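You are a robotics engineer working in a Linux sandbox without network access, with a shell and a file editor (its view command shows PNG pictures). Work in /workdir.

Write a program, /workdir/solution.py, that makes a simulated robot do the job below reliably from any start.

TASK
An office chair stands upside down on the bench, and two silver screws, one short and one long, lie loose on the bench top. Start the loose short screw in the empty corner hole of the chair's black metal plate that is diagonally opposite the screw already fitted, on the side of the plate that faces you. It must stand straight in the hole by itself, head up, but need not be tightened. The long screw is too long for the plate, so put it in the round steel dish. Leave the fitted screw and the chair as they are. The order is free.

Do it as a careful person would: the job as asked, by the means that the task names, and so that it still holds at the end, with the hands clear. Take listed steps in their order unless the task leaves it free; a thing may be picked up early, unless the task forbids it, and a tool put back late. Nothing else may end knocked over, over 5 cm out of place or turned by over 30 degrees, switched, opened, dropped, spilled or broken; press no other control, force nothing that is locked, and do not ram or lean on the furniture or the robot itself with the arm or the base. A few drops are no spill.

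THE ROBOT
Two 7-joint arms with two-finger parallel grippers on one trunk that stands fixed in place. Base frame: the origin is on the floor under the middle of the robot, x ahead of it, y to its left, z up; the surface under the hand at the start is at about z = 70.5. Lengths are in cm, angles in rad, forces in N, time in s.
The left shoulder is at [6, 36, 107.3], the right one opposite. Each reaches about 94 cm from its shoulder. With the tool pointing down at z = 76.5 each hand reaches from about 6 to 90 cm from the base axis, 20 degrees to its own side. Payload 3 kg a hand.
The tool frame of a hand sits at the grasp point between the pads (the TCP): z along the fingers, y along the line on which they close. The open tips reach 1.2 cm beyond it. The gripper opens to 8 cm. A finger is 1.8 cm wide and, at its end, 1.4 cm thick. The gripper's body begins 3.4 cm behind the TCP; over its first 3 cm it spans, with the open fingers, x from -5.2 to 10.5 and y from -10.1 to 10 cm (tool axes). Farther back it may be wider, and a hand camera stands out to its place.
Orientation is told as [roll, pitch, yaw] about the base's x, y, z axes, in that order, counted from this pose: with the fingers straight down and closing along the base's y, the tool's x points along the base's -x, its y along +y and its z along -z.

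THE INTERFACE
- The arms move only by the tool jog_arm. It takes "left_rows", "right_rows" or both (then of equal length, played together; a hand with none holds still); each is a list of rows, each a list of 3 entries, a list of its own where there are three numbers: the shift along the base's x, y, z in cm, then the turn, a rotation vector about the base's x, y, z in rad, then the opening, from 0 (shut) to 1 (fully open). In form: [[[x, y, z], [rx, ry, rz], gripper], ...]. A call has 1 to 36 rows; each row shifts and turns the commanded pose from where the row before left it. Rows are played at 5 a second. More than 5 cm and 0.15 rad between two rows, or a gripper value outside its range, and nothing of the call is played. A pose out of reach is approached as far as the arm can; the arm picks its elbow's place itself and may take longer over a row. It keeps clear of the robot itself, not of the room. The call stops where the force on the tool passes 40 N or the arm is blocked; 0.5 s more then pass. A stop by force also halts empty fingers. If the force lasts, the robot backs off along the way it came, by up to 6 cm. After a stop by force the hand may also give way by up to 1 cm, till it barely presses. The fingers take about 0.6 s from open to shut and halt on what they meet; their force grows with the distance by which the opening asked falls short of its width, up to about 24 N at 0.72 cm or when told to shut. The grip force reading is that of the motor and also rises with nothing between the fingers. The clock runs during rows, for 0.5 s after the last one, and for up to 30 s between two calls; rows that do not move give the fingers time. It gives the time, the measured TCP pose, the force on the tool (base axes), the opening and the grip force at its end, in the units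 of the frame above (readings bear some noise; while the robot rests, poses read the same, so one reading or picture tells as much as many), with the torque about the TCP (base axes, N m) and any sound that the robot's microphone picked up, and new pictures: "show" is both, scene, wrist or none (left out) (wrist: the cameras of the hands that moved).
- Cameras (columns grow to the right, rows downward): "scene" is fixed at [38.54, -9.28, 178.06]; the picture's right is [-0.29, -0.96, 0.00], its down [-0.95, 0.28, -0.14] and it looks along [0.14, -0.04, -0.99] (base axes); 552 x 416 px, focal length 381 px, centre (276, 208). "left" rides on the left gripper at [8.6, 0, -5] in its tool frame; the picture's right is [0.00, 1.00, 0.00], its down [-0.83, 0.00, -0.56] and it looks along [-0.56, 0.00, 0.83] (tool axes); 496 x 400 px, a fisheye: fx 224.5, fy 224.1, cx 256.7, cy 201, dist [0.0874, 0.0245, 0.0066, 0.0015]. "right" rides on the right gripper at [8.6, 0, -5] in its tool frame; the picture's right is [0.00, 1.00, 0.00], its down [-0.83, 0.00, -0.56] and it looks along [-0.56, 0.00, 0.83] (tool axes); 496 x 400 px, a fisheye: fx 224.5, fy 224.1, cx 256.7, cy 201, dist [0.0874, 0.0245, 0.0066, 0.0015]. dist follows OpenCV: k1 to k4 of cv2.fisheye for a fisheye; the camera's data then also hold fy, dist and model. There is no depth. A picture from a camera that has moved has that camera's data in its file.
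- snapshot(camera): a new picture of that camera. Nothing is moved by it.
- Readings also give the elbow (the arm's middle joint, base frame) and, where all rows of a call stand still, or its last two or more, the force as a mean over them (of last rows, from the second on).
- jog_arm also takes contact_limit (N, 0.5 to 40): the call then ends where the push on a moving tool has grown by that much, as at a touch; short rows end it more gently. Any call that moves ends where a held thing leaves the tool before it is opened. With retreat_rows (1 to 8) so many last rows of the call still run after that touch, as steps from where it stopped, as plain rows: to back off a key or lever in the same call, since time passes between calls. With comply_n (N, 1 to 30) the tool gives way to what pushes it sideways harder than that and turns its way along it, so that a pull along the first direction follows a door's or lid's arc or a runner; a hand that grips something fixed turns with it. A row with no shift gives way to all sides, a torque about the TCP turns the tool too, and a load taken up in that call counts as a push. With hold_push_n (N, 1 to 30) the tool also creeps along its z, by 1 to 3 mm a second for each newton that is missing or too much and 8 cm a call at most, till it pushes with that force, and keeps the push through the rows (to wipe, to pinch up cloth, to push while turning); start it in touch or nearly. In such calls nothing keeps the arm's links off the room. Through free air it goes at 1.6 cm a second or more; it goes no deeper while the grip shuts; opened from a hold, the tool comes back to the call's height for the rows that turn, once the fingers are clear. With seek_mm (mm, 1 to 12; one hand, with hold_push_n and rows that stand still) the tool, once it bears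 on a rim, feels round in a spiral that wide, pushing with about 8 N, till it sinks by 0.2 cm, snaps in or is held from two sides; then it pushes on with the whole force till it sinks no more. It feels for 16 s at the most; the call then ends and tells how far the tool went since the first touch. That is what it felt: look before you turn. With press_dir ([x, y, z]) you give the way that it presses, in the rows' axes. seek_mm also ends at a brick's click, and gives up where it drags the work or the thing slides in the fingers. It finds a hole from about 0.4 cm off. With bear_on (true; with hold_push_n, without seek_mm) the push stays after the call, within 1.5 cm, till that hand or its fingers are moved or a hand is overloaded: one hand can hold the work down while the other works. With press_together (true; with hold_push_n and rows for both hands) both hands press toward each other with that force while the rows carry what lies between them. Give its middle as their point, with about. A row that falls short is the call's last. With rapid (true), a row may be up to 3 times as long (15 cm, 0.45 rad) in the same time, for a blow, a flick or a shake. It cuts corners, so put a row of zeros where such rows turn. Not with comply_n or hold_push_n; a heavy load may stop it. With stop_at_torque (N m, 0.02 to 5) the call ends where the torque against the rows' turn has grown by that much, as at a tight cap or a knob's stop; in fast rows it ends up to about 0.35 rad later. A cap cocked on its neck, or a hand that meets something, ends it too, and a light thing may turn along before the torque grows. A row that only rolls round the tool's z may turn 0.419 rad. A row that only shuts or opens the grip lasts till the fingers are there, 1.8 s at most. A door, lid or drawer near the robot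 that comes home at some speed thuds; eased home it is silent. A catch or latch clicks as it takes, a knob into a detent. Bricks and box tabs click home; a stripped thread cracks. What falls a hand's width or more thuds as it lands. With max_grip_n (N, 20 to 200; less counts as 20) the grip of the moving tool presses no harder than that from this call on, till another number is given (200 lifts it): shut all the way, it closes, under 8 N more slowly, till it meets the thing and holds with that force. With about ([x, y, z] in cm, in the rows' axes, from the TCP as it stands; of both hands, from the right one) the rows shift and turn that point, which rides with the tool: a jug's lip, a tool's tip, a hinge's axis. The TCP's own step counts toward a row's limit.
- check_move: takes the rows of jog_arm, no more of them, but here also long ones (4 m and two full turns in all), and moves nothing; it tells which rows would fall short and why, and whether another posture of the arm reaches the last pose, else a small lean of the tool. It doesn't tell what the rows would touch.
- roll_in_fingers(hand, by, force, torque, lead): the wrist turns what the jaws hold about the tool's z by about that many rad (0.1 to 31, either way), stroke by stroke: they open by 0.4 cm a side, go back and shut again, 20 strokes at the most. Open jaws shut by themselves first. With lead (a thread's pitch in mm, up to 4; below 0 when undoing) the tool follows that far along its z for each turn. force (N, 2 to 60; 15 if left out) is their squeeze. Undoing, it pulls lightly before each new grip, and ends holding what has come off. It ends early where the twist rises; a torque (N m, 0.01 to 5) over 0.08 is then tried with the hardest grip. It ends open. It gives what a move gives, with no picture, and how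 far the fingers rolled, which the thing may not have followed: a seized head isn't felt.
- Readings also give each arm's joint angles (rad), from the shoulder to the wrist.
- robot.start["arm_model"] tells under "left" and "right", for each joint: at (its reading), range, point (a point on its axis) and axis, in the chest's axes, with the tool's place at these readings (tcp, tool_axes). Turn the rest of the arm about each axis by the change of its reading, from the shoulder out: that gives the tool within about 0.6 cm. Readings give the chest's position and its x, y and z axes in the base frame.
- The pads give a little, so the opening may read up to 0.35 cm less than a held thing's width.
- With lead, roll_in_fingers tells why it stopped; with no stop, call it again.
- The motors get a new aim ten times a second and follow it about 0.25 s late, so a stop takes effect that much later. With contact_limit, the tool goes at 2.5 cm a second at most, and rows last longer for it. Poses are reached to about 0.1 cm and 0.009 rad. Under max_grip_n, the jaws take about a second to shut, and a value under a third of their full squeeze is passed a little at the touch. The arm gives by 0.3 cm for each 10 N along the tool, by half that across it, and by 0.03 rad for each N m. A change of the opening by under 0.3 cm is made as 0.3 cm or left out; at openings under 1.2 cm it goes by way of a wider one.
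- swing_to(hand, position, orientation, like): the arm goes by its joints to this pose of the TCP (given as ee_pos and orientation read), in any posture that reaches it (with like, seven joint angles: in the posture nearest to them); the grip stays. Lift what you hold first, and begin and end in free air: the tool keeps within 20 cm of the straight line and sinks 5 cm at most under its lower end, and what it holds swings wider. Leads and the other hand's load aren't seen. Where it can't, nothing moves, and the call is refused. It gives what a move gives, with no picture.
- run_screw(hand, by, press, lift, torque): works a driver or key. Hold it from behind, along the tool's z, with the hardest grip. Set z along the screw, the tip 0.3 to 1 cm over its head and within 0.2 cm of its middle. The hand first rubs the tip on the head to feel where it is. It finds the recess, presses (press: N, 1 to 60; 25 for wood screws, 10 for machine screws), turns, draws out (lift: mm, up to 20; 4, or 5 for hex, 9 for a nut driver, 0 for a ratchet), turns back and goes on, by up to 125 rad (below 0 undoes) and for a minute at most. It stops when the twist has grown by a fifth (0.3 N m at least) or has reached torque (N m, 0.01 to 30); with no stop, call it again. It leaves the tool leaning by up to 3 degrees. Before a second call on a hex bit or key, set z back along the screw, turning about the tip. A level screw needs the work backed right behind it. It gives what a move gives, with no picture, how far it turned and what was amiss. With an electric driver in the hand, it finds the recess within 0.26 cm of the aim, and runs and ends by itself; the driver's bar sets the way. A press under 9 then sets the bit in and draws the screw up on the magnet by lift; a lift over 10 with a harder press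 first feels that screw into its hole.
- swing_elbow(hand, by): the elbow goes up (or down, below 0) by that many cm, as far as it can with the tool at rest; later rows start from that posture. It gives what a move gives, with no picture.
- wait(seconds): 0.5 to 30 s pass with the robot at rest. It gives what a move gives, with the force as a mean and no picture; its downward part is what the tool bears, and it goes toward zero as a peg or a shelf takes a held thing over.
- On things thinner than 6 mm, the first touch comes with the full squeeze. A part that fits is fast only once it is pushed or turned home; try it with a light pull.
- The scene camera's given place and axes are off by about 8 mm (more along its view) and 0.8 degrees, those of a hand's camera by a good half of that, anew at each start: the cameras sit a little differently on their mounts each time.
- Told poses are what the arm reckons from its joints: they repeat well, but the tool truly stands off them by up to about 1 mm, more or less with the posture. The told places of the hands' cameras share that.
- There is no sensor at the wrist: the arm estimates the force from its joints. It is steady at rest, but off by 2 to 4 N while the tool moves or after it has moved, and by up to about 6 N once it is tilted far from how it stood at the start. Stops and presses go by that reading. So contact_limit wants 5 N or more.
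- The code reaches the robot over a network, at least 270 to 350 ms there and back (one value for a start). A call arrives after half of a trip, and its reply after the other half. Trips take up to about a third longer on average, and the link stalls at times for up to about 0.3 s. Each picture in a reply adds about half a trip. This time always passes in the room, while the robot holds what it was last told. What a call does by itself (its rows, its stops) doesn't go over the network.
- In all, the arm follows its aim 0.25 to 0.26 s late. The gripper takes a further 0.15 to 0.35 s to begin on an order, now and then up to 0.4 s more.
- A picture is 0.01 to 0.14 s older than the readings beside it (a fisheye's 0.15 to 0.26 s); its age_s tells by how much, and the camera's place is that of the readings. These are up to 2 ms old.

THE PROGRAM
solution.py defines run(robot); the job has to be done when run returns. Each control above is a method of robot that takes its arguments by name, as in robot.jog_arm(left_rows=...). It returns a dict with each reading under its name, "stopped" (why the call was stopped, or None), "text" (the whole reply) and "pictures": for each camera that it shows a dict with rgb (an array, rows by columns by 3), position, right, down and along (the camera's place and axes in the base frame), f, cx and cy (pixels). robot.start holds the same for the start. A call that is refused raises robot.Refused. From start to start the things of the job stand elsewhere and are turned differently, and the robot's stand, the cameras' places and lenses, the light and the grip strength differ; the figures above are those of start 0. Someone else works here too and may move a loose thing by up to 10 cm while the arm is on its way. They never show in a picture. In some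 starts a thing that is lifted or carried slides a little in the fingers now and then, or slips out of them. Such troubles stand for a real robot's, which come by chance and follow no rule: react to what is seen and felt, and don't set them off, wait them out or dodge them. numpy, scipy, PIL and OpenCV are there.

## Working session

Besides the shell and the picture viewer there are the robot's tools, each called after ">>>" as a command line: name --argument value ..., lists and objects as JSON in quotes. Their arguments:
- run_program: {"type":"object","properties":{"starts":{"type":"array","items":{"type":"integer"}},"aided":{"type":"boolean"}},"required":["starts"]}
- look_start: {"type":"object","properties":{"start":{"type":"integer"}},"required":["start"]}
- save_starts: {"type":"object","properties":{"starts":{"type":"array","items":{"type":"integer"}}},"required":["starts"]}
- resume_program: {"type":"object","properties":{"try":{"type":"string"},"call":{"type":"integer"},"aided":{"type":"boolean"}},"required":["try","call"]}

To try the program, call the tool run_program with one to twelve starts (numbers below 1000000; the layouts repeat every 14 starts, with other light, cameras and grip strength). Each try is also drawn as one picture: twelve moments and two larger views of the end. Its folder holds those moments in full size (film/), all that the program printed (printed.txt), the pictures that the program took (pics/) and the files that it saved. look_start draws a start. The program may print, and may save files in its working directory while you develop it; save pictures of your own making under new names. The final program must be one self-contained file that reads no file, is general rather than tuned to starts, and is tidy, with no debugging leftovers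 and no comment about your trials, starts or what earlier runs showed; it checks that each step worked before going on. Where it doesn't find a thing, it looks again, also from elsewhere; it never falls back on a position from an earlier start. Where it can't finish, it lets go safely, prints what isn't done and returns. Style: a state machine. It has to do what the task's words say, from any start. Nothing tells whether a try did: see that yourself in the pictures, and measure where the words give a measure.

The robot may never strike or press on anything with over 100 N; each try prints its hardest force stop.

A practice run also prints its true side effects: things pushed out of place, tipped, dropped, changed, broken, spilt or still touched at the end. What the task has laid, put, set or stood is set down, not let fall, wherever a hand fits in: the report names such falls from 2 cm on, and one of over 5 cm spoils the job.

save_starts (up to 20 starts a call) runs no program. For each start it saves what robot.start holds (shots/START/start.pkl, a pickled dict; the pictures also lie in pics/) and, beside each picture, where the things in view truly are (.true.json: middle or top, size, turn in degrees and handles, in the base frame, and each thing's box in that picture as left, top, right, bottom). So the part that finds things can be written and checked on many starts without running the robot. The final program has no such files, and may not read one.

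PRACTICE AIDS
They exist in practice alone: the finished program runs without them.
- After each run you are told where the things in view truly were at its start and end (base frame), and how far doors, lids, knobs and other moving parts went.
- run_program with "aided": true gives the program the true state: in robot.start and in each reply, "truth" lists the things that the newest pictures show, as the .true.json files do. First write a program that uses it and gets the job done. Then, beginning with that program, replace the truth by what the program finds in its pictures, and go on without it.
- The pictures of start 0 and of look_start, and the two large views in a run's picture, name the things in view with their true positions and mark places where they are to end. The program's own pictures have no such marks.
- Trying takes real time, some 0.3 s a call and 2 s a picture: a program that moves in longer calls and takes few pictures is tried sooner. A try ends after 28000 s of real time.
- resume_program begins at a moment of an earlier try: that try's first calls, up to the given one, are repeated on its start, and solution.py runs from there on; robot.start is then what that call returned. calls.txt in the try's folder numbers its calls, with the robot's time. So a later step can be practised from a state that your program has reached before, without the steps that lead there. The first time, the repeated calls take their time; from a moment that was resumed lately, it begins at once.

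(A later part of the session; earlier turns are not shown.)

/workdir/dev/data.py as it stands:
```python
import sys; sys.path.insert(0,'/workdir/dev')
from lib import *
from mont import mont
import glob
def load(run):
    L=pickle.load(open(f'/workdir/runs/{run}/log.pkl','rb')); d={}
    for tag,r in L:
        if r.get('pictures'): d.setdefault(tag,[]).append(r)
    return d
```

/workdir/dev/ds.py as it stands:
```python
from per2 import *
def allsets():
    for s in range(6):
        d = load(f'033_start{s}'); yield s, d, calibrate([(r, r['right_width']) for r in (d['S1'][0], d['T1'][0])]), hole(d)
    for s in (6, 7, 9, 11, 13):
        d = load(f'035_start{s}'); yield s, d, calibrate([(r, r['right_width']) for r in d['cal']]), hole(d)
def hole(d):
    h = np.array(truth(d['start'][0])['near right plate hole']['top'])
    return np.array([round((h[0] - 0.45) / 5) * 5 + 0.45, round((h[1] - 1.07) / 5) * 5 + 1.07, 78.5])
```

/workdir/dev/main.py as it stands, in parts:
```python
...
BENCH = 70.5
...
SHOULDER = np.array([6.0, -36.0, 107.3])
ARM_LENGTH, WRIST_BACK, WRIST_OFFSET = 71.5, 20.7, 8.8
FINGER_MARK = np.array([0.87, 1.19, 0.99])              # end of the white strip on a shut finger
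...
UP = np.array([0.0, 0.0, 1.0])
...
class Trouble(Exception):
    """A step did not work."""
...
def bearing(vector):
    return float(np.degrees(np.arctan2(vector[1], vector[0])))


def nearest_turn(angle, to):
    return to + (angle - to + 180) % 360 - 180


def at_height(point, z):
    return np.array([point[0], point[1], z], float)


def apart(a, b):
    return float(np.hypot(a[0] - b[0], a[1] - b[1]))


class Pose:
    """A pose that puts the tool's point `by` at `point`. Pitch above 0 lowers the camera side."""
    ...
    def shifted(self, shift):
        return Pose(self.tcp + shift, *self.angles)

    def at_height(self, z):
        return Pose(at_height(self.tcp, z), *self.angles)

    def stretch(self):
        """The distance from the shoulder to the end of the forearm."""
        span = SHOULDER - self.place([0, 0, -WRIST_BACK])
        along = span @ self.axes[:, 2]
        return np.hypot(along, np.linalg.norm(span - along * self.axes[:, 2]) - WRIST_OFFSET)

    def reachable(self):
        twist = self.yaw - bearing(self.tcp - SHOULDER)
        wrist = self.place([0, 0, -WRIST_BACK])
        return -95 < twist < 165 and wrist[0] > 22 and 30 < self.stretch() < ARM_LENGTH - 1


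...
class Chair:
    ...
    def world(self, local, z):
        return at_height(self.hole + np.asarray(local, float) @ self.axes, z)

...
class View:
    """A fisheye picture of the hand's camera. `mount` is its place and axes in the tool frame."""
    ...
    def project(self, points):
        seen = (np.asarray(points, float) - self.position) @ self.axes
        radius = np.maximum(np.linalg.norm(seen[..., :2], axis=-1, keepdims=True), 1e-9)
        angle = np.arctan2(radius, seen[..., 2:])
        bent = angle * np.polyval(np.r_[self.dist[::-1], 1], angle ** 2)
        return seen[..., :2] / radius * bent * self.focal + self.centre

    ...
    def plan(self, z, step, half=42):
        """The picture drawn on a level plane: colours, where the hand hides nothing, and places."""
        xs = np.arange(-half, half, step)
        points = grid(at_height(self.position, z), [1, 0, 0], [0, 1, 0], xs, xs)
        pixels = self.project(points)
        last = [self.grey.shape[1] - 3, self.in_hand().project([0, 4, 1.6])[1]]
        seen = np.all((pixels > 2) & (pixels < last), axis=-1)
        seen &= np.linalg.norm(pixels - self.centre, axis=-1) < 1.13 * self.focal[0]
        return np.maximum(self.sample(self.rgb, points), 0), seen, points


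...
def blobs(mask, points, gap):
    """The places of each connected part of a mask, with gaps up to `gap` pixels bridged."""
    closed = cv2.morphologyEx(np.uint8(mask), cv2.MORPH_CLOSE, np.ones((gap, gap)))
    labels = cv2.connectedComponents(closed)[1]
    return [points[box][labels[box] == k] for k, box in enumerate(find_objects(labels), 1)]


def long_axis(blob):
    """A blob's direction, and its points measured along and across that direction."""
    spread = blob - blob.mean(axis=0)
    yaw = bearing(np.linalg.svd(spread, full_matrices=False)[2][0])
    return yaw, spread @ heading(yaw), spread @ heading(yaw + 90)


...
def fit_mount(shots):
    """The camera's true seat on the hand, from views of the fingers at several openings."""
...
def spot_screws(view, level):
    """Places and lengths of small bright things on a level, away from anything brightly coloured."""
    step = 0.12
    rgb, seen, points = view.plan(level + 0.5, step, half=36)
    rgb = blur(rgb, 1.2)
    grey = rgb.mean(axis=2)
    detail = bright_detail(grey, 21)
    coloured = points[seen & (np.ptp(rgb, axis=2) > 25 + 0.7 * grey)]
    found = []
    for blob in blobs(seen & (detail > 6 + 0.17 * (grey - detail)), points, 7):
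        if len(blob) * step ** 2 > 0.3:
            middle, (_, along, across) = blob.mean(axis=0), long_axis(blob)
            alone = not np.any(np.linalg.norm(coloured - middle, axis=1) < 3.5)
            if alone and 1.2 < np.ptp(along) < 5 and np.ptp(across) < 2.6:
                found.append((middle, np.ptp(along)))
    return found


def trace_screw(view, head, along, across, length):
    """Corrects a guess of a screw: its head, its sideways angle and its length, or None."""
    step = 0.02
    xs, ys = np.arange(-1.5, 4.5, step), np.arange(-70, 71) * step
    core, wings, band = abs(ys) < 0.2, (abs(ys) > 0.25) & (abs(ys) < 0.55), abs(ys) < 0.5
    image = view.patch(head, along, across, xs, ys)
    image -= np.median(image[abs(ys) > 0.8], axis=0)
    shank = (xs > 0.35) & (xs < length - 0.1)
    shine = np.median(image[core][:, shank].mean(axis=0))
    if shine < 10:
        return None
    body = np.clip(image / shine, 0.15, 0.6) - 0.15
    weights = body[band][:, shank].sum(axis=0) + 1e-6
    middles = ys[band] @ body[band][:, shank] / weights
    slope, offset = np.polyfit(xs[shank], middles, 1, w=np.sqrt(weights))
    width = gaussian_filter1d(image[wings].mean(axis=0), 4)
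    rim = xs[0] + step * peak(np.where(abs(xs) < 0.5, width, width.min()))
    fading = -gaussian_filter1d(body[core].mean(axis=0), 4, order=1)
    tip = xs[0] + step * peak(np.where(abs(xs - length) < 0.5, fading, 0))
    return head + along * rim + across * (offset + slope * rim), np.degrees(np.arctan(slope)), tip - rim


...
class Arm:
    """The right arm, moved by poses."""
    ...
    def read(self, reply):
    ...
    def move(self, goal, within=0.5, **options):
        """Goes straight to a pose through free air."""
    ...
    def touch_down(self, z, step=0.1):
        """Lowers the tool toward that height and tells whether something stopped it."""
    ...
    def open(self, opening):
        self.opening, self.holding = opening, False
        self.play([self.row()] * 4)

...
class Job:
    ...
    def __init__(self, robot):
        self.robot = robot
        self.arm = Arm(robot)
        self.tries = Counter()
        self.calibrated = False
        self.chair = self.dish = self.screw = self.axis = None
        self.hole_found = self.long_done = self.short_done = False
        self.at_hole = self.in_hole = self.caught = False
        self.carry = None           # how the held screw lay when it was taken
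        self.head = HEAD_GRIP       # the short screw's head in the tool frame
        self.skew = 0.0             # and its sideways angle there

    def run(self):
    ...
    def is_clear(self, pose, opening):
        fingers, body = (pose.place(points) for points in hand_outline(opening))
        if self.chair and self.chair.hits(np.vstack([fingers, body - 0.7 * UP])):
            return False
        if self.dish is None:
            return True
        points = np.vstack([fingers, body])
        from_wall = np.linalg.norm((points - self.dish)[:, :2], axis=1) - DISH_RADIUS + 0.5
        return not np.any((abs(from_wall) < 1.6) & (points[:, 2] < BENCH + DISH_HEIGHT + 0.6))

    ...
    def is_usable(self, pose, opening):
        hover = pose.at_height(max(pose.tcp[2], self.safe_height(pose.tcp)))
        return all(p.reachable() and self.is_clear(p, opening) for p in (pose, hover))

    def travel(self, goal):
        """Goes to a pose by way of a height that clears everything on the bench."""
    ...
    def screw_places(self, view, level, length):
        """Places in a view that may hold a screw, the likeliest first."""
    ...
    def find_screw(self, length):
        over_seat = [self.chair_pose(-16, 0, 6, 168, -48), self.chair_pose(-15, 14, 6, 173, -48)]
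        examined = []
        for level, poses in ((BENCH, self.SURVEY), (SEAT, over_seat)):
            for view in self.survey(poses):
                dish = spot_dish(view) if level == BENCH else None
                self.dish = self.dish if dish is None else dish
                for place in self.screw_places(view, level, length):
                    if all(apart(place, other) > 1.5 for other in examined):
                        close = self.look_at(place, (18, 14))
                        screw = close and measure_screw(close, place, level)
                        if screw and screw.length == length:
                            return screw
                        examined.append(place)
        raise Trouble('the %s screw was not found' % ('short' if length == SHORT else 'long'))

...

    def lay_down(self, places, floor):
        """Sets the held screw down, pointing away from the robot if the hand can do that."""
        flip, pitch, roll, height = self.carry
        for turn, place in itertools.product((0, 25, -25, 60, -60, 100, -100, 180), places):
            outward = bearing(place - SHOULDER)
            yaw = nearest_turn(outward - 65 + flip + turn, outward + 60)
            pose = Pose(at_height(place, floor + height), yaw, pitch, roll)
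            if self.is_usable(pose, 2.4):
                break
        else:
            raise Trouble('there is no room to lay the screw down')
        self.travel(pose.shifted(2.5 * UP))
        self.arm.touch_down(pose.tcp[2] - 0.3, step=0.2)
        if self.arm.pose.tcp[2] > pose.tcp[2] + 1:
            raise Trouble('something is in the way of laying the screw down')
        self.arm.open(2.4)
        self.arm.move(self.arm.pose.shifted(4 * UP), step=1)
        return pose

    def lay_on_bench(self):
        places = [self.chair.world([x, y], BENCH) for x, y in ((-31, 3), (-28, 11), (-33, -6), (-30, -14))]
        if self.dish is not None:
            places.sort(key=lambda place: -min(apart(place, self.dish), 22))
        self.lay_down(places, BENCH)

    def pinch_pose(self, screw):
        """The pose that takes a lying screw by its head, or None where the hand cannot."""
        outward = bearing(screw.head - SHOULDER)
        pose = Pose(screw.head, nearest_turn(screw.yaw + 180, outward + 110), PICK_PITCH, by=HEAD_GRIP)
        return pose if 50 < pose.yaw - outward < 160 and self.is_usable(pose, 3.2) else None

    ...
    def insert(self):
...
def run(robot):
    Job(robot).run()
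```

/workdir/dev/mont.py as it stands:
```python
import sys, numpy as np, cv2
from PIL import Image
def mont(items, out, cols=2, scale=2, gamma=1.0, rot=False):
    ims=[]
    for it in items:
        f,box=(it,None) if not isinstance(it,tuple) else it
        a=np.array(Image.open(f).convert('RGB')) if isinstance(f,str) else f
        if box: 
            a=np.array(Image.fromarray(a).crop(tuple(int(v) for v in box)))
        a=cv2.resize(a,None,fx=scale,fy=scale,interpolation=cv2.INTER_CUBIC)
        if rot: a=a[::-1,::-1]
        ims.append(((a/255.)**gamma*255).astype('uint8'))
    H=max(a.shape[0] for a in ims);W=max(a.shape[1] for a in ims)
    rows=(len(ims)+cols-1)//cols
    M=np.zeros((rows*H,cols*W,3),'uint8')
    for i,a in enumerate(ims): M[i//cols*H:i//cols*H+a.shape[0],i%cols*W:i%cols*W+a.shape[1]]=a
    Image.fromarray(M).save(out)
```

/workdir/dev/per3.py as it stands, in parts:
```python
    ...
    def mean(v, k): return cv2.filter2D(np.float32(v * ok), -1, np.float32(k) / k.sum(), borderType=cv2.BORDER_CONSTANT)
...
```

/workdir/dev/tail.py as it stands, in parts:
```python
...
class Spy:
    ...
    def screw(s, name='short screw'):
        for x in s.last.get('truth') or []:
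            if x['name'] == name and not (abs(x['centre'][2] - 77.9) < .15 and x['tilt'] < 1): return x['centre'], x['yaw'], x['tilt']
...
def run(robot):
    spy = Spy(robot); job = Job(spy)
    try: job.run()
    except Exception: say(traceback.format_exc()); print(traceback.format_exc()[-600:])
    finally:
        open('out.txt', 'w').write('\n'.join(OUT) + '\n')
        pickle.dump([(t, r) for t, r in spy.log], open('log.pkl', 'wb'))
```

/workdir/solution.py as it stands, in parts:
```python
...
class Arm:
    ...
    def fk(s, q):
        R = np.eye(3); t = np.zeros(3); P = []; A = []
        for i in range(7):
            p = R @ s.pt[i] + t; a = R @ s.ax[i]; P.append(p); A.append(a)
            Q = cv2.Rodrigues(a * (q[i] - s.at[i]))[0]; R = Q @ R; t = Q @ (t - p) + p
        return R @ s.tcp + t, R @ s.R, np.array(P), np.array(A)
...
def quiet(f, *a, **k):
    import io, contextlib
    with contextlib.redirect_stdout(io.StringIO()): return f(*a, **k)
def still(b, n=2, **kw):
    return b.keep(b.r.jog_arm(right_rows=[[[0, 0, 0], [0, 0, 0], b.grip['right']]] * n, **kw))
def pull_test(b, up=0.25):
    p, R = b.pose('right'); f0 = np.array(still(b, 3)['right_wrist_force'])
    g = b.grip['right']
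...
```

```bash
cat > /tmp/t1.py <<'E'
import sys; sys.path.insert(0,'/workdir/dev')
import main as M, numpy as np, time
from data import load, truth
from ds import hole
class R: pass
for s in (6,7,9,11,13):
    d=load(f'035_start{s}'); r=R(); r.start=d['start'][0]; arm=M.Arm(r); H=hole(d)
    def V(x): arm.read(x); return M.View(x['pictures']['right'],arm.mount,arm.pose)
    m=M.fit_mount([(V(x),x['right_width']) for x in d['cal']]); print(s,'mount',m and m[0]); arm.mount=m
    t=time.time(); ch=M.spot_chair(V(d['V1'][0])); c1=M.spot_chair(V(d['C1'][0])); print(' chair',ch.hole-H,round(ch.yaw,1),c1.hole-H,round(c1.yaw,1),M.spot_fitted_screw(V(d['C1'][0]),c1),M.spot_hole(V(d['C2'][0]),c1)-H, M.spot_dish(V(d['D0'][0])),round(time.time()-t,1))
    j=M.Job(r); j.chair=c1
    for t in ('V0','V1'): print(' ',t,[np.round(p-H,1)[:2].tolist() for p in j.screw_places(V(d[t][0]),M.BENCH,M.LONG)])
    print('  seat',[np.round(p-H,1)[:2].tolist() for p in j.screw_places(V(d['C1'][0]),M.SEAT,M.SHORT)])
    print('  ',[(lambda q:q and (round(q.yaw),q.length))(M.measure_screw(V(x),H+o,M.BENCH)) for x,o in [(x,[-31.6,2.5,0]) for x in d['HE'][:7]]+[(x,[-32,16.5,0]) for x in d['L0']+d['L1']]])
E
python /tmp/t1.py
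```

```text
6 mount [ 8.52  -0.089 -5.156]
 chair [0.196 0.063 0.   ] 11.9 [-0.022 -0.077  0.   ] 11.8 True [0.027 0.009 0.   ] [ 29.978 -10.096  70.5  ] 0.4
  V0 [[-31.5, 2.8], [-4.2, -24.4], [-7.3, -29.0], [-50.4, -25.6], [-60.5, -40.5]]
  V1 [[-32.0, 16.8], [-31.5, 2.6], [-15.0, 41.9], [-29.0, 41.8], [-34.0, -8.5]]
  seat [[-13.9, 21.3], [-11.3, 16.2], [10.6, 27.5], [-11.6, -1.1], [-12.5, 6.4]]
   [(333, 2.25), (330, 2.25), (332, 2.25), (330, 2.25), (331, 2.25), (331, 2.25), (330, 2.25), (337, 3.05), (337, 3.05)]
7 mount [ 7.921 -0.323 -4.083]
 chair [ 0.563 -0.156  0.   ] 11.8 [ 0.024 -0.076  0.   ] 11.8 True [0.039 0.006 0.   ] [ 54.284 -21.65   70.5  ] 0.3
  V0 [[-58.9, -32.6], [-65.1, -32.8], [-31.7, 16.7], [-59.7, -42.3], [-31.2, 2.7]]
  V1 [[-32.0, 16.8], [-35.0, 41.2], [-39.9, 37.2], [-33.8, 46.3], [-31.5, 2.6]]
  seat [[-10.1, 3.5], [-11.2, 16.2], [-12.4, 6.4], [-11.5, -1.1], [11.5, 23.6]]
   [(331, 2.25), (329, 2.25), (332, 2.25), (331, 2.25), (329, 2.25), (329, 2.25), (329, 2.25), (337, 3.05), (337, 3.05)]
9 mount NoneTraceback (most recent call last):
  File "/tmp/t1.py", line 10, in <module>
    t=time.time(); ch=M.spot_chair(V(d['V1'][0])); c1=M.spot_chair(V(d['C1'][0])); print(' chair',ch.hole-H,round(ch.yaw,1),c1.hole-H,round(c1.yaw,1),M.spot_fitted_screw(V(d['C1'][0]),c1),M.spot_hole(V(d['C2'][0]),c1)-H, M.spot_dish(V(d['D0'][0])),round(time.time()-t,1))
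                                   ~^^^^^^^^^^^^
  File "/tmp/t1.py", line 8, in V
    def V(x): arm.read(x); return M.View(x['pictures']['right'],arm.mount,arm.pose)
                                  ~~~~~~^^^^^^^^^^^^^^^^^^^^^^^^^^^^^^^^^^^^^^^^^^^
  File "/workdir/dev/main.py", line 156, in __init__
    self.position, self.axes = mount
    ^^^^^^^^^^^^^^^^^^^^^^^^
TypeError: cannot unpack non-iterable NoneType object
```

```bash
cd /workdir; cat > /tmp/t2.py <<'E'
import sys; sys.path.insert(0,'/workdir/dev')
import main as M, numpy as np, time, cv2
from data import load, truth, mont
from ds import hole
class R: pass
it=[]
for s in (6,7,11,13):
    d=load(f'035_start{s}'); r=R(); r.start=d['start'][0]; arm=M.Arm(r); H=hole(d)
    def V(x): arm.read(x); return M.View(x['pictures']['right'],arm.mount,arm.pose)
    arm.mount=M.fit_mount([(V(x),x['right_width']) for x in d['cal']]) or arm.mount
    for t in ('V0','V1'):
        v=V(d[t][0]); rgb,seen,P=v.plan(71,.15,36); im=np.uint8(np.clip(255*(rgb/255)**.7,0,255)*(0.4+0.6*seen[...,None])).copy()
        for p,l in M.spot_screws(v,M.BENCH): cv2.circle(im,tuple(int(x) for x in (p-P[0,0])[:2]/.15),12,(255,0,0),1)
        it.append(np.ascontiguousarray(im.transpose(1,0,2)[::-1,::-1]))
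mont(it,'/tmp/a.png',cols=4,scale=0.9)
E
python /tmp/t2.py
```

```text
(no output)
```

View /tmp/a.png

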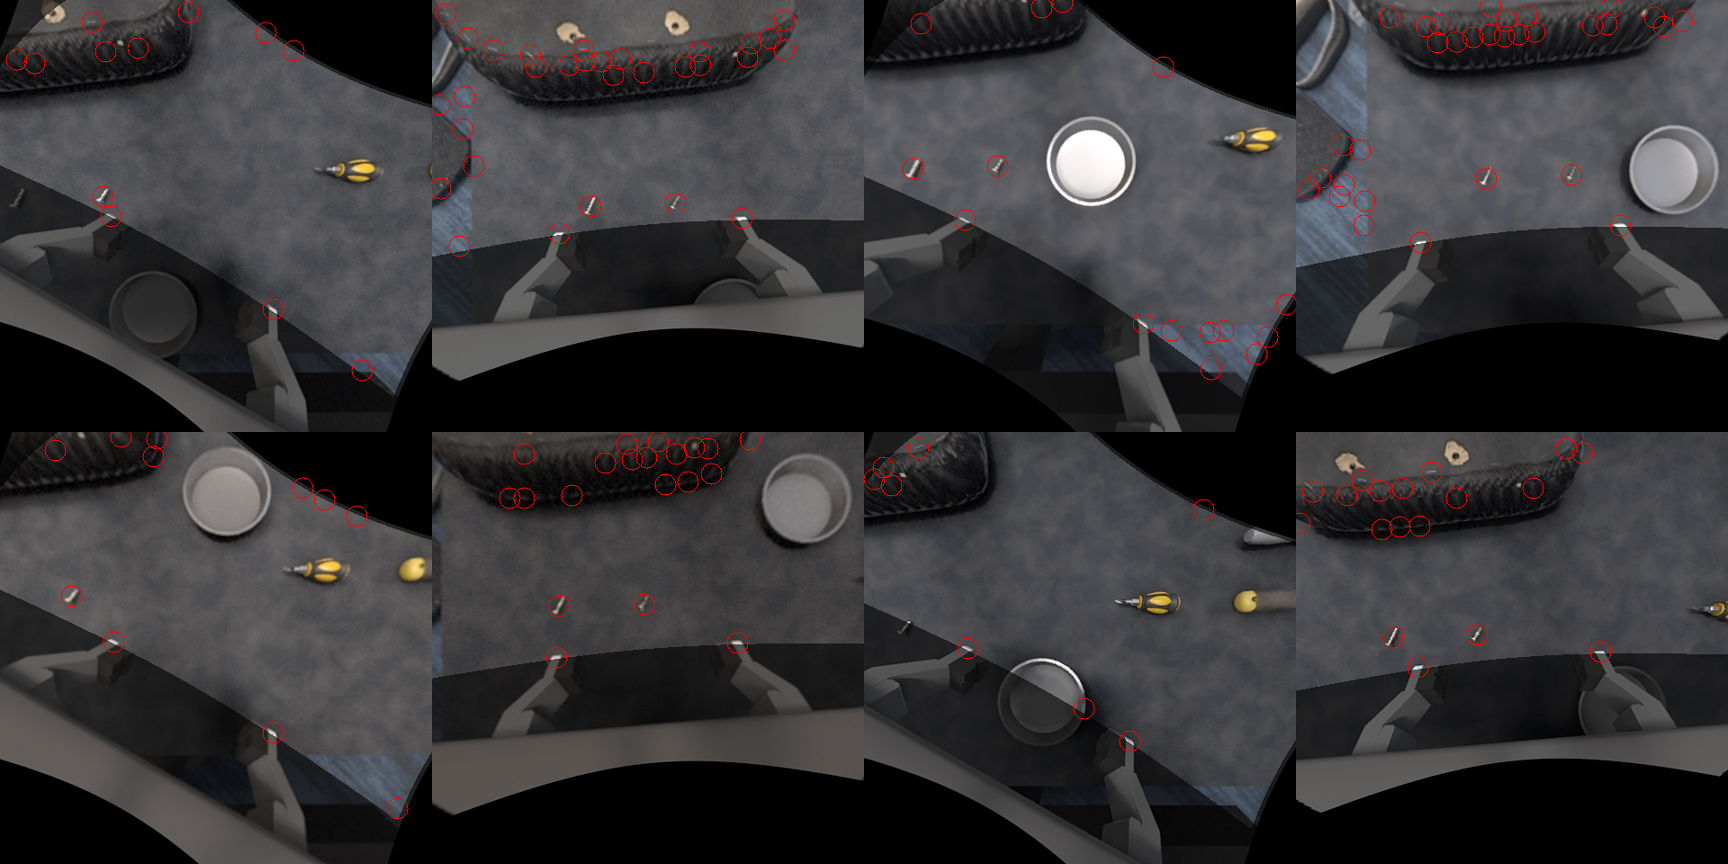

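```bash
cd /workdir; python - <<'E'
s=open('dev/main.py').read()
s=s.replace("project([0, 4, 1.6])[1]]","project([0, 4, 2.1])[1]]")
a=s.index("    coloured = points[seen"); b=s.index("def trace_screw")
s=s[:a]+'''    seen = cv2.erode(np.uint8(seen), np.ones((11, 11))) > 0
    coloured = seen & (np.ptp(rgb, axis=2) > 25 + 0.7 * grey)
    found = []
    for blob in blobs(seen & (detail > 6 + 0.17 * (grey - detail)), points, 7):
        if len(blob) * step ** 2 < 0.3:
            continue
        middle, (_, along, across) = blob.mean(axis=0), long_axis(blob)
        if 1.2 < np.ptp(along) < 5 and np.ptp(across) < 2.6:
            away = np.linalg.norm(points - middle, axis=-1) - np.ptp(along) / 2
            around = seen & (away > 0.5) & (away < 2.5)
            calm = detail[away < 0].max() > 8 + 3 * np.percentile(detail[around], 90)
            if calm and not coloured[around].any():
                found.append((middle, np.ptp(along)))
    return found


'''+s[b:]
open('dev/main.py','w').write(s)
E
sed -i 's/print(s,.mount.,m and m\[0\]); arm.mount=m/arm.mount=m or arm.mount/' /tmp/t1.py; python /tmp/t1.py | grep -v '^   \['; cat dev/main.py dev/tail.py > solution.py
```

```text
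 chair [0.196 0.063 0.   ] 11.9 [-0.022 -0.077  0.   ] 11.8 True [0.027 0.009 0.   ] [ 29.978 -10.096  70.5  ] 0.4
  V0 [[-31.2, 2.6]]
  V1 [[-32.0, 16.8], [-31.5, 2.6]]
  seat [[-10.2, 3.5], [-11.3, 16.2], [-11.5, -1.1], [-10.6, -6.6], [11.1, 23.2]]
 chair [ 0.563 -0.156  0.   ] 11.8 [ 0.024 -0.076  0.   ] 11.8 True [0.039 0.006 0.   ] [ 54.284 -21.65   70.5  ] 0.3
  V0 [[-31.7, 16.7], [-31.2, 2.7]]
  V1 [[-32.0, 16.8], [-31.5, 2.6]]
  seat [[-10.1, 3.5], [-5.2, 25.7], [-11.2, 16.2], [-11.4, -1.2], [11.5, 23.6]]
 chair [-0.042  0.207  0.   ] 11.6 [0.02  0.245 0.   ] 11.8 True [0.105 0.318 0.   ] [39.024 -6.299 70.5  ] 0.3
  V0 [[-17.3, -54.8]]
  V1 [[-32.1, 17.1], [-31.7, 2.9]]
  seat [[-10.2, 3.8], [-11.2, 16.6], [-11.5, -0.9], [-10.6, -6.4], [11.0, 23.2]]
 chair [-0.037 -0.001  0.   ] 11.8 [-0.03   0.016  0.   ] 12.0 True [-0.01   0.053  0.   ] [ 69.689 -21.62   70.5  ] 0.3
  V0 [[-31.6, 2.9]]
  V1 [[-32.1, 16.8], [-31.7, 2.7]]
  seat [[-10.2, 3.6], [-11.3, 16.2], [10.9, 23.1]]
 chair [0.494 0.111 0.   ] 11.9 [ 0.144 -0.108  0.   ] 11.9 True [ 0.151 -0.062  0.   ] [ 37.15  -14.249  70.5  ] 0.3
  V0 []
  V1 [[-31.7, 16.8], [-31.3, 2.7]]
  seat [[-10.0, 3.5], [-11.1, 16.2], [-11.4, -1.2], [-12.1, 6.4], [11.4, 23.2]]
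```

>>> run_program --starts '[2]' --aided true

```text
start 2: the program ran to its end; ended at 606 s after 298 calls; force stops 0; side effects: screw short is still touched; picture: runs/036_start2/film.png
truly, at the start (base frame, cm): short screw middle [48.9, -6.4, 71.0], turned -90.0 degrees; near right plate hole top [80.4, -8.9, 78.0], turned -90.0 degrees; long screw middle [48.5, 7.6, 71.0], turned -90.0 degrees; screw dish middle [35.4, -20.5, 71.8], turned 140.0 degrees; castor middle [58.0, -1.4, 116.7], turned -90.0 degrees; stubby screwdriver middle [52.7, -45.9, 72.1], turned 87.0 degrees; gas lift middle [87.9, 2.5, 106.1], slid to -0.0 (shut -10.0, open 0.0); five-star base middle [87.9, 2.5, 112.1], turned to -0.0 degrees (shut 0.0, open 360.0)
truly, at the end (base frame, cm): short screw middle [50.4, -3.7, 71.9], turned -124.0 degrees; near right plate hole top [80.4, -8.9, 78.0], turned -90.0 degrees; long screw middle [51.0, -3.9, 71.0], turned -97.0 degrees; screw dish middle [35.4, -20.5, 71.8], turned 140.0 degrees; chair seat middle [89.4, 4.2, 74.5], turned -90.0 degrees; tilt mechanism middle [87.8, 3.1, 80.3], turned -78.0 degrees; tilt housing middle [88.1, 1.8, 84.0], turned to -0.0 degrees (shut 0.0, open 12.0); tension knob middle [89.5, -4.8, 85.2], turned to 360.0 degrees (shut 0.0, open 1440.0); stubby screwdriver middle [52.7, -45.9, 72.1], turned 87.0 degrees
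truly, parts that move: gas lift slides from -100 (shut) to 0 (open) mm: -0 at the start, -0 to -0 on the way, -0 at the end; five-star base turns from 0 (shut) to 360 (open) degrees: -0 at the start, -0 to -0 on the way, -0 at the end; tilt housing turns from 0 (shut) to 12 (open) degrees: -0 at the start, -0 to -0 on the way, -0 at the end; tension knob turns from 0 (shut) to 1440 (open) degrees: 360 at the start, 360 to 360 on the way, 360 at the end; height lever turns from 0 (shut) to 12 (open) degrees: -0 at the start, -0 to -0 on the way, -0 at the end
put_long: there is no room to lay the screw down
take_long: the fingers met something above the screw
put_long: there is no room to lay the screw down
put_long: there is no room to lay the screw down
put_long: there is no room to lay the screw down
put_long: there is no room to lay the screw down
put_long: there is no room to lay the screw down
relay_short: something is in the way of laying the screw down
recover: something is in the way of laying the screw down
recover: something is in the way of laying the screw down
recover: something is in the way of laying the screw down
recover: something is in the way of laying the screw down
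recover: something is in the way of laying the screw down
recover: something is in the way of laying the screw down
recover: something is in the way of laying the screw down
recover: something is in the way of laying the screw down
recover: something is in the way of laying the screw down
recover: something is in the way of laying the screw down
recover: something is in the way of laying the screw down
recover: something is in the way of laying the screw down
recover: something is in the way of laying the screw down
recover: something is in the way of laying the screw down
recover: something is in the way of laying the screw down
recover: something is in the way of laying the screw down
recover: something is in the way of laying the screw down
recover: something is in the way of laying the screw down
recover: something is in the way of laying the screw down
recover: something is in the way of laying the screw down
recover: something is in the way of laying the screw down
recover: something is in the way of laying the screw down
recover: something is in the way of laying the screw down
Not done: the long screw is not in the dish.
Not done: the short screw is not started in its hole.
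```

```bash
cd /workdir; head -50 runs/036_start2/out.txt | cut -c1-200
```

```text
## clear_the_view call 0 t 0.00
## calibrate call 1 t 2.70
## find_chair call 9 t 18.60
## find_hole call 13 t 25.30
hole [80.48 -8.94 78.5 ] 11.84 [ 8.41 -0.04 -4.78]
## take_long call 22 t 40.50
screw [47.29  8.19 71.15] 335.27 3.05 70.50
## put_long call 38 t 71.50
dish [ 35.48 -20.56  70.5 ]
!! put_long there is no room to lay the screw down [ 34.47 -15.82  87.96] [102.98 -42.17  -0.08] [0.545, 0.058, 0.323, 2.587, -0.667, 1.105, -0.433]
## recover call 50 t 96.60
## take_long call 57 t 113.20
screw [49.62 -3.44 71.15] 334.08 3.05 70.50
!! take_long the fingers met something above the screw [50.79 -3.99 72.46] [-25.9   -0.29  -0.11] [0.611, 0.672, 0.009, 2.14, -0.005, 0.333, 1.073]
## recover call 72 t 145.50
## take_long call 72 t 145.50
screw [49.66 -3.37 71.15] 330.48 3.05 70.50
## put_long call 92 t 185.50
dish [ 35.43 -20.4   70.5 ]
!! put_long there is no room to lay the screw down [ 34.37 -15.94  88.32] [102.63 -42.     0.3 ] [0.557, 0.044, 0.311, 2.59, -0.651, 1.11, -0.447]
## recover call 97 t 195.20
## take_long call 104 t 211.60
screw [49.59 -3.27 71.15] 331.89 3.05 70.50
## put_long call 124 t 251.80
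dish [ 35.37 -20.59  70.5 ]
!! put_long there is no room to lay the screw down [ 34.33 -15.81  88.24] [103.38 -41.88  -0.09] [0.562, 0.042, 0.309, 2.595, -0.661, 1.101, -0.442]
## recover call 129 t 261.50
## take_long call 136 t 277.70
screw [49.74 -3.19 71.15] 331.20 3.05 70.50
## put_long call 155 t 316.60
dish [ 35.57 -20.5   70.5 ]
!! put_long there is no room to lay the screw down [ 34.24 -16.    88.31] [102.54 -41.77   0.09] [0.559, 0.038, 0.309, 2.597, -0.649, 1.105, -0.443]
## recover call 160 t 326.30
## take_long call 167 t 342.90
screw [49.65 -3.4  71.15] 332.31 3.05 70.50
## put_long call 187 t 383.10
dish [ 35.44 -20.41  70.5 ]
!! put_long there is no room to lay the screw down [ 34.42 -15.93  88.24] [102.69 -41.88   0.04] [0.56, 0.045, 0.304, 2.59, -0.653, 1.107, -0.443]
## recover call 192 t 392.80
## take_long call 199 t 409.40
screw [49.6  -3.37 71.15] 331.39 3.05 70.50
## put_long call 217 t 447.10
dish [ 35.55 -20.59  70.5 ]
!! put_long there is no room to lay the screw down [ 34.24 -15.82  88.24] [102.87 -42.    -0.09] [0.567, 0.044, 0.304, 2.594, -0.654, 1.105, -0.438]
## recover call 222 t 456.80
## find_short call 229 t 473.20
screw [47.67 -6.87 71.15] 343.90 2.25 70.50
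## relay_short call 240 t 494.50
!! relay_short something is in the way of laying the screw down [50.9  -3.87 73.06] [-29.28  -0.    -0.17] [0.653, 0.66, -0.026, 2.142, 0.045, 0.346, 1.101]
## recover call 252 t 518.70
```

```bash
cd /workdir; cat > /tmp/t3.py <<'E'
import sys; sys.path.insert(0,'/workdir/dev')
from data import *
import main as M
d=load('035_start6'); A=Arm(d['start'][0],'right'); print(A.lo,A.hi)
for q4 in (2.6,2.8,2.9,3.0,A.hi[3]):
    q=A.at.copy(); q[3]=q4; t,R,P,_=A.fk(q); print(round(q4,2), np.linalg.norm(P[5]-P[1]).round(1), stretch(t,R).round(1))
E
python /tmp/t3.py; python - <<'E'
s=open('/workdir/dev/main.py').read()
s=s.replace("30 < self.stretch() < ARM_LENGTH - 1","FOLDED < self.stretch() < ARM_LENGTH - 1")
s=s.replace("ARM_LENGTH, WRIST_BACK, WRIST_OFFSET = 71.5, 20.7, 8.8","FOLDED, ARM_LENGTH, WRIST_BACK, WRIST_OFFSET = 24.0, 71.5, 20.7, 8.8")
s=s.replace("""        if self.dish is None:
            return True
        points""","""        low = fingers[fingers[:, 2] < BENCH + 1.6]
        if any(apart(point, thing) < 2.2 for point in low for thing in self.litter):
            return False
        if self.dish is None:
            return True
        points""")
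s=s.replace("""        self.carry = None  ""","""        self.litter = []            # small things on the bench, other than the screw being worked on
        self.carry = None  """)
s=s.replace("""                for place in self.screw_places(view, level, length):
""","""                places = self.screw_places(view, level, length)
                for place in places:
""")
s=s.replace("""                        if screw and screw.length == length:
                            return screw
""","""                        if screw and screw.length == length:
                            self.litter = [p for p in places + examined if apart(p, place) > 1.5]
                            return screw
""")
a=s.index("    def lay_down"); b=s.index("    def pinch_pose")
s=s[:a]+'''    def lay_down(self, places, floor):
        """Sets the held screw down, pointing away from the robot if the hand can do that."""
        flip, pitch, roll, height = self.carry
        for tilt, turn, place in itertools.product((0, -15, -30), (0, 25, -25, 60, -60, -100, 180), places):
            outward = bearing(place - SHOULDER)
            yaw = nearest_turn(outward - 65 + flip + turn, outward + 60)
            pose = Pose(at_height(place, floor + height - tilt / 60), yaw, min(pitch, tilt), roll)
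            if self.is_usable(pose, 2.4):
                break
        else:
            raise Trouble('there is no room to lay the screw down')
        self.travel(pose.shifted(2.5 * UP))
        self.arm.touch_down(pose.tcp[2] - 0.5, step=0.2)
        if self.arm.pose.tcp[2] > pose.tcp[2] + 0.7:
            self.litter.append(place)
            raise Trouble('something is in the way of laying the screw down')
        self.arm.open(2.4)
        self.arm.move(self.arm.pose.shifted(4 * UP), step=1)

    def lay_on_bench(self):
        def room(place):
            gaps = [apart(place, thing) + 12 for thing in self.litter]
            return min(gaps + [22, 22 if self.dish is None else apart(place, self.dish)])

        places = [self.chair.world([x, y], BENCH) for x in (-31, -26) for y in (6, 13, -2, -10, -18)]
        self.lay_down(sorted(places, key=room, reverse=True)[:4], BENCH)

'''+s[b:]
open('/workdir/dev/main.py','w').write(s)
s=open('/workdir/dev/tail.py').read()
s=s.replace("""    try: job.run()
""","""    import io, contextlib
    said = io.StringIO()
    try:
        with contextlib.redirect_stdout(said): job.run()
        print(' | '.join(said.getvalue().splitlines()[-3:])[:300], '[%d lines]' % len(said.getvalue().splitlines()))
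""")
open('/workdir/dev/tail.py','w').write(s)
E
cat dev/main.py dev/tail.py > solution.py
```

```text
[-2.862 -1.728 -2.862  0.105 -2.862 -0.576 -3.648] [2.862 1.728 2.862 3.037 2.862 3.124 2.077]
2.6 35.2 35.2
2.8 28.9 28.9
2.9 25.7 25.7
3.0 22.5 22.4
3.04 21.3 21.2
```

>>> run_program --starts '[2]' --aided true

```text
start 2: the program ran to its end; ended at 612 s after 386 calls; force stops 0; side effects: none; picture: runs/037_start2/film.png
truly, at the start (base frame, cm): short screw middle [48.9, -6.4, 71.0], turned -90.0 degrees; near right plate hole top [80.4, -8.9, 78.0], turned -90.0 degrees; long screw middle [48.5, 7.6, 71.0], turned -90.0 degrees; screw dish middle [35.4, -20.5, 71.8], turned 140.0 degrees; castor middle [58.0, -1.4, 116.7], turned -90.0 degrees; stubby screwdriver middle [52.7, -45.9, 72.1], turned 87.0 degrees; gas lift middle [87.9, 2.5, 106.1], slid to -0.0 (shut -10.0, open 0.0); five-star base middle [87.9, 2.5, 112.1], turned to -0.0 degrees (shut 0.0, open 360.0)
truly, at the end (base frame, cm): short screw middle [80.5, -8.9, 79.2], turned 100.0 degrees; near right plate hole top [80.5, -8.9, 78.0], turned -90.0 degrees; long screw middle [35.5, -20.6, 71.4], turned -120.0 degrees; screw dish middle [35.4, -20.5, 71.8], turned 140.0 degrees; stubby screwdriver middle [52.7, -45.9, 72.1], turned 87.0 degrees; castor middle [58.0, -1.4, 116.6], turned -90.0 degrees
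truly, parts that move: gas lift slides from -100 (shut) to 0 (open) mm: -0 at the start, -0.5 to -0 on the way, -0.5 at the end; five-star base turns from 0 (shut) to 360 (open) degrees: -0 at the start, -0 to -0 on the way, -0 at the end; tilt housing turns from 0 (shut) to 12 (open) degrees: -0 at the start, -0 to -0 on the way, -0 at the end; tension knob turns from 0 (shut) to 1440 (open) degrees: 360 at the start, 360 to 360 on the way, 360 at the end; height lever turns from 0 (shut) to 12 (open) degrees: -0 at the start, -0 to -0 on the way, -0 at the end
inspect_pinch: the screw sits badly between the fingers [1 lines]
```

```bash
cd /workdir; cut -c1-260 $(ls -d runs/* | tail -1)/out.txt | head -70
```

```text
## clear_the_view call 0 t 0.00
## calibrate call 1 t 2.70
## find_chair call 9 t 18.60
## find_hole call 13 t 25.30
hole [80.49 -8.93 78.5 ] 11.86 [ 8.41 -0.04 -4.78]
## take_long call 22 t 40.50
screw [47.25  8.16 71.15] 338.06 3.05 70.50
## put_long call 42 t 76.50
dish [ 35.48 -20.51  70.5 ]
## inspect_dish call 61 t 117.80
dish [ 35.38 -20.43  70.5 ]
## find_short call 66 t 128.20
screw [48.16 -5.89 71.15] 326.92 2.25 70.50
## pinch_short call 73 t 140.20
## inspect_pinch call 84 t 157.80
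!! inspect_pinch the screw sits badly between the fingers [47.74 -5.69 76.07] [150.48 -44.92  -0.37] [0.476, 0.588, 0.305, 2.238, -1.595, 0.89, -0.48]
!! inspect_pinch the screw sits badly between the fingers [47.74 -5.69 76.07] [150.48 -44.92  -0.37] [0.476, 0.588, 0.305, 2.238, -1.595, 0.89, -0.48]
## recover call 85 t 158.90
## find_short call 91 t 172.20
screw [ 54.02 -33.39  71.15] 301.93 2.25 70.50
## pinch_short call 101 t 190.20
## inspect_pinch call 112 t 207.70
pinch [-0.35 -0.    0.85] 1.04 1.15 ([54.5, -34.1, 74.9], -123.0, 81) [ 54.03 -33.17  75.11]
## insert call 113 t 208.90
peck [1.02 0.01] 79.04 [-0.9  1.1 -0.1] ([81.6, -8.9, 80.1], -170.0, 2)
peck [0. 0.] 79.05 [-0.8  0.8  0.1] ([80.6, -8.9, 80.1], -170.0, 2)
peck [-0.07 -0.04] 78.23 [-0.4  1.1  1.2] ([80.5, -8.9, 79.3], -170.0, 1)
## start_thread call 134 t 244.10
  stop 1 0.38 [-6.  -1.9  0.3] ([80.6, -8.8, 79.3], -171.0, 12)
  stop -1 -0.54 [6.5 2.2 1. ] ([80.2, -9.0, 79.3], -170.0, 14)
upright 27.86 [-0.03  0.01] 0.05 ([80.5, -8.9, 79.3], -170.0, 0)
  stop 1 0.41 [-7.4  0.3  2.3] ([80.7, -8.9, 79.4], 157.0, 15)
  stop -1 -0.57 [5.6 1.7 0.7] ([80.2, -8.9, 79.4], 157.0, 14)
upright -4.14 [-0.03  0.01] 0.05 ([80.5, -8.9, 79.3], 158.0, 0)
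  stop 1 None [-4.1 -4.6 -3.2] ([80.6, -8.5, 79.4], -137.0, 24)
  stop -1 None [1.6 3.3 0.1] ([80.3, -9.2, 79.3], -134.0, 20)
upright 63.86 [-0.03  0.01] 0.05 ([80.5, -8.9, 79.3], -134.0, 2)
stroke z 80.15 [(-120, 1), (-131, 2), (-141, 2), (-152, 1), (-162, 1), (-173, 1), (176, 1), (165, 1), (154, 1), (144, 0), (133, 0)]
holds True [ 3.2 -0.6 -7.4] ([80.4, -8.9, 79.3], 131.0, 1)
## screw_in call 229 t 391.60
holds True [-3.2  1.4 -9.4] ([80.5, -8.9, 79.2], 100.0, 0)
## inspect_hole call 360 t 587.40
## withdraw call 370 t 606.90
```

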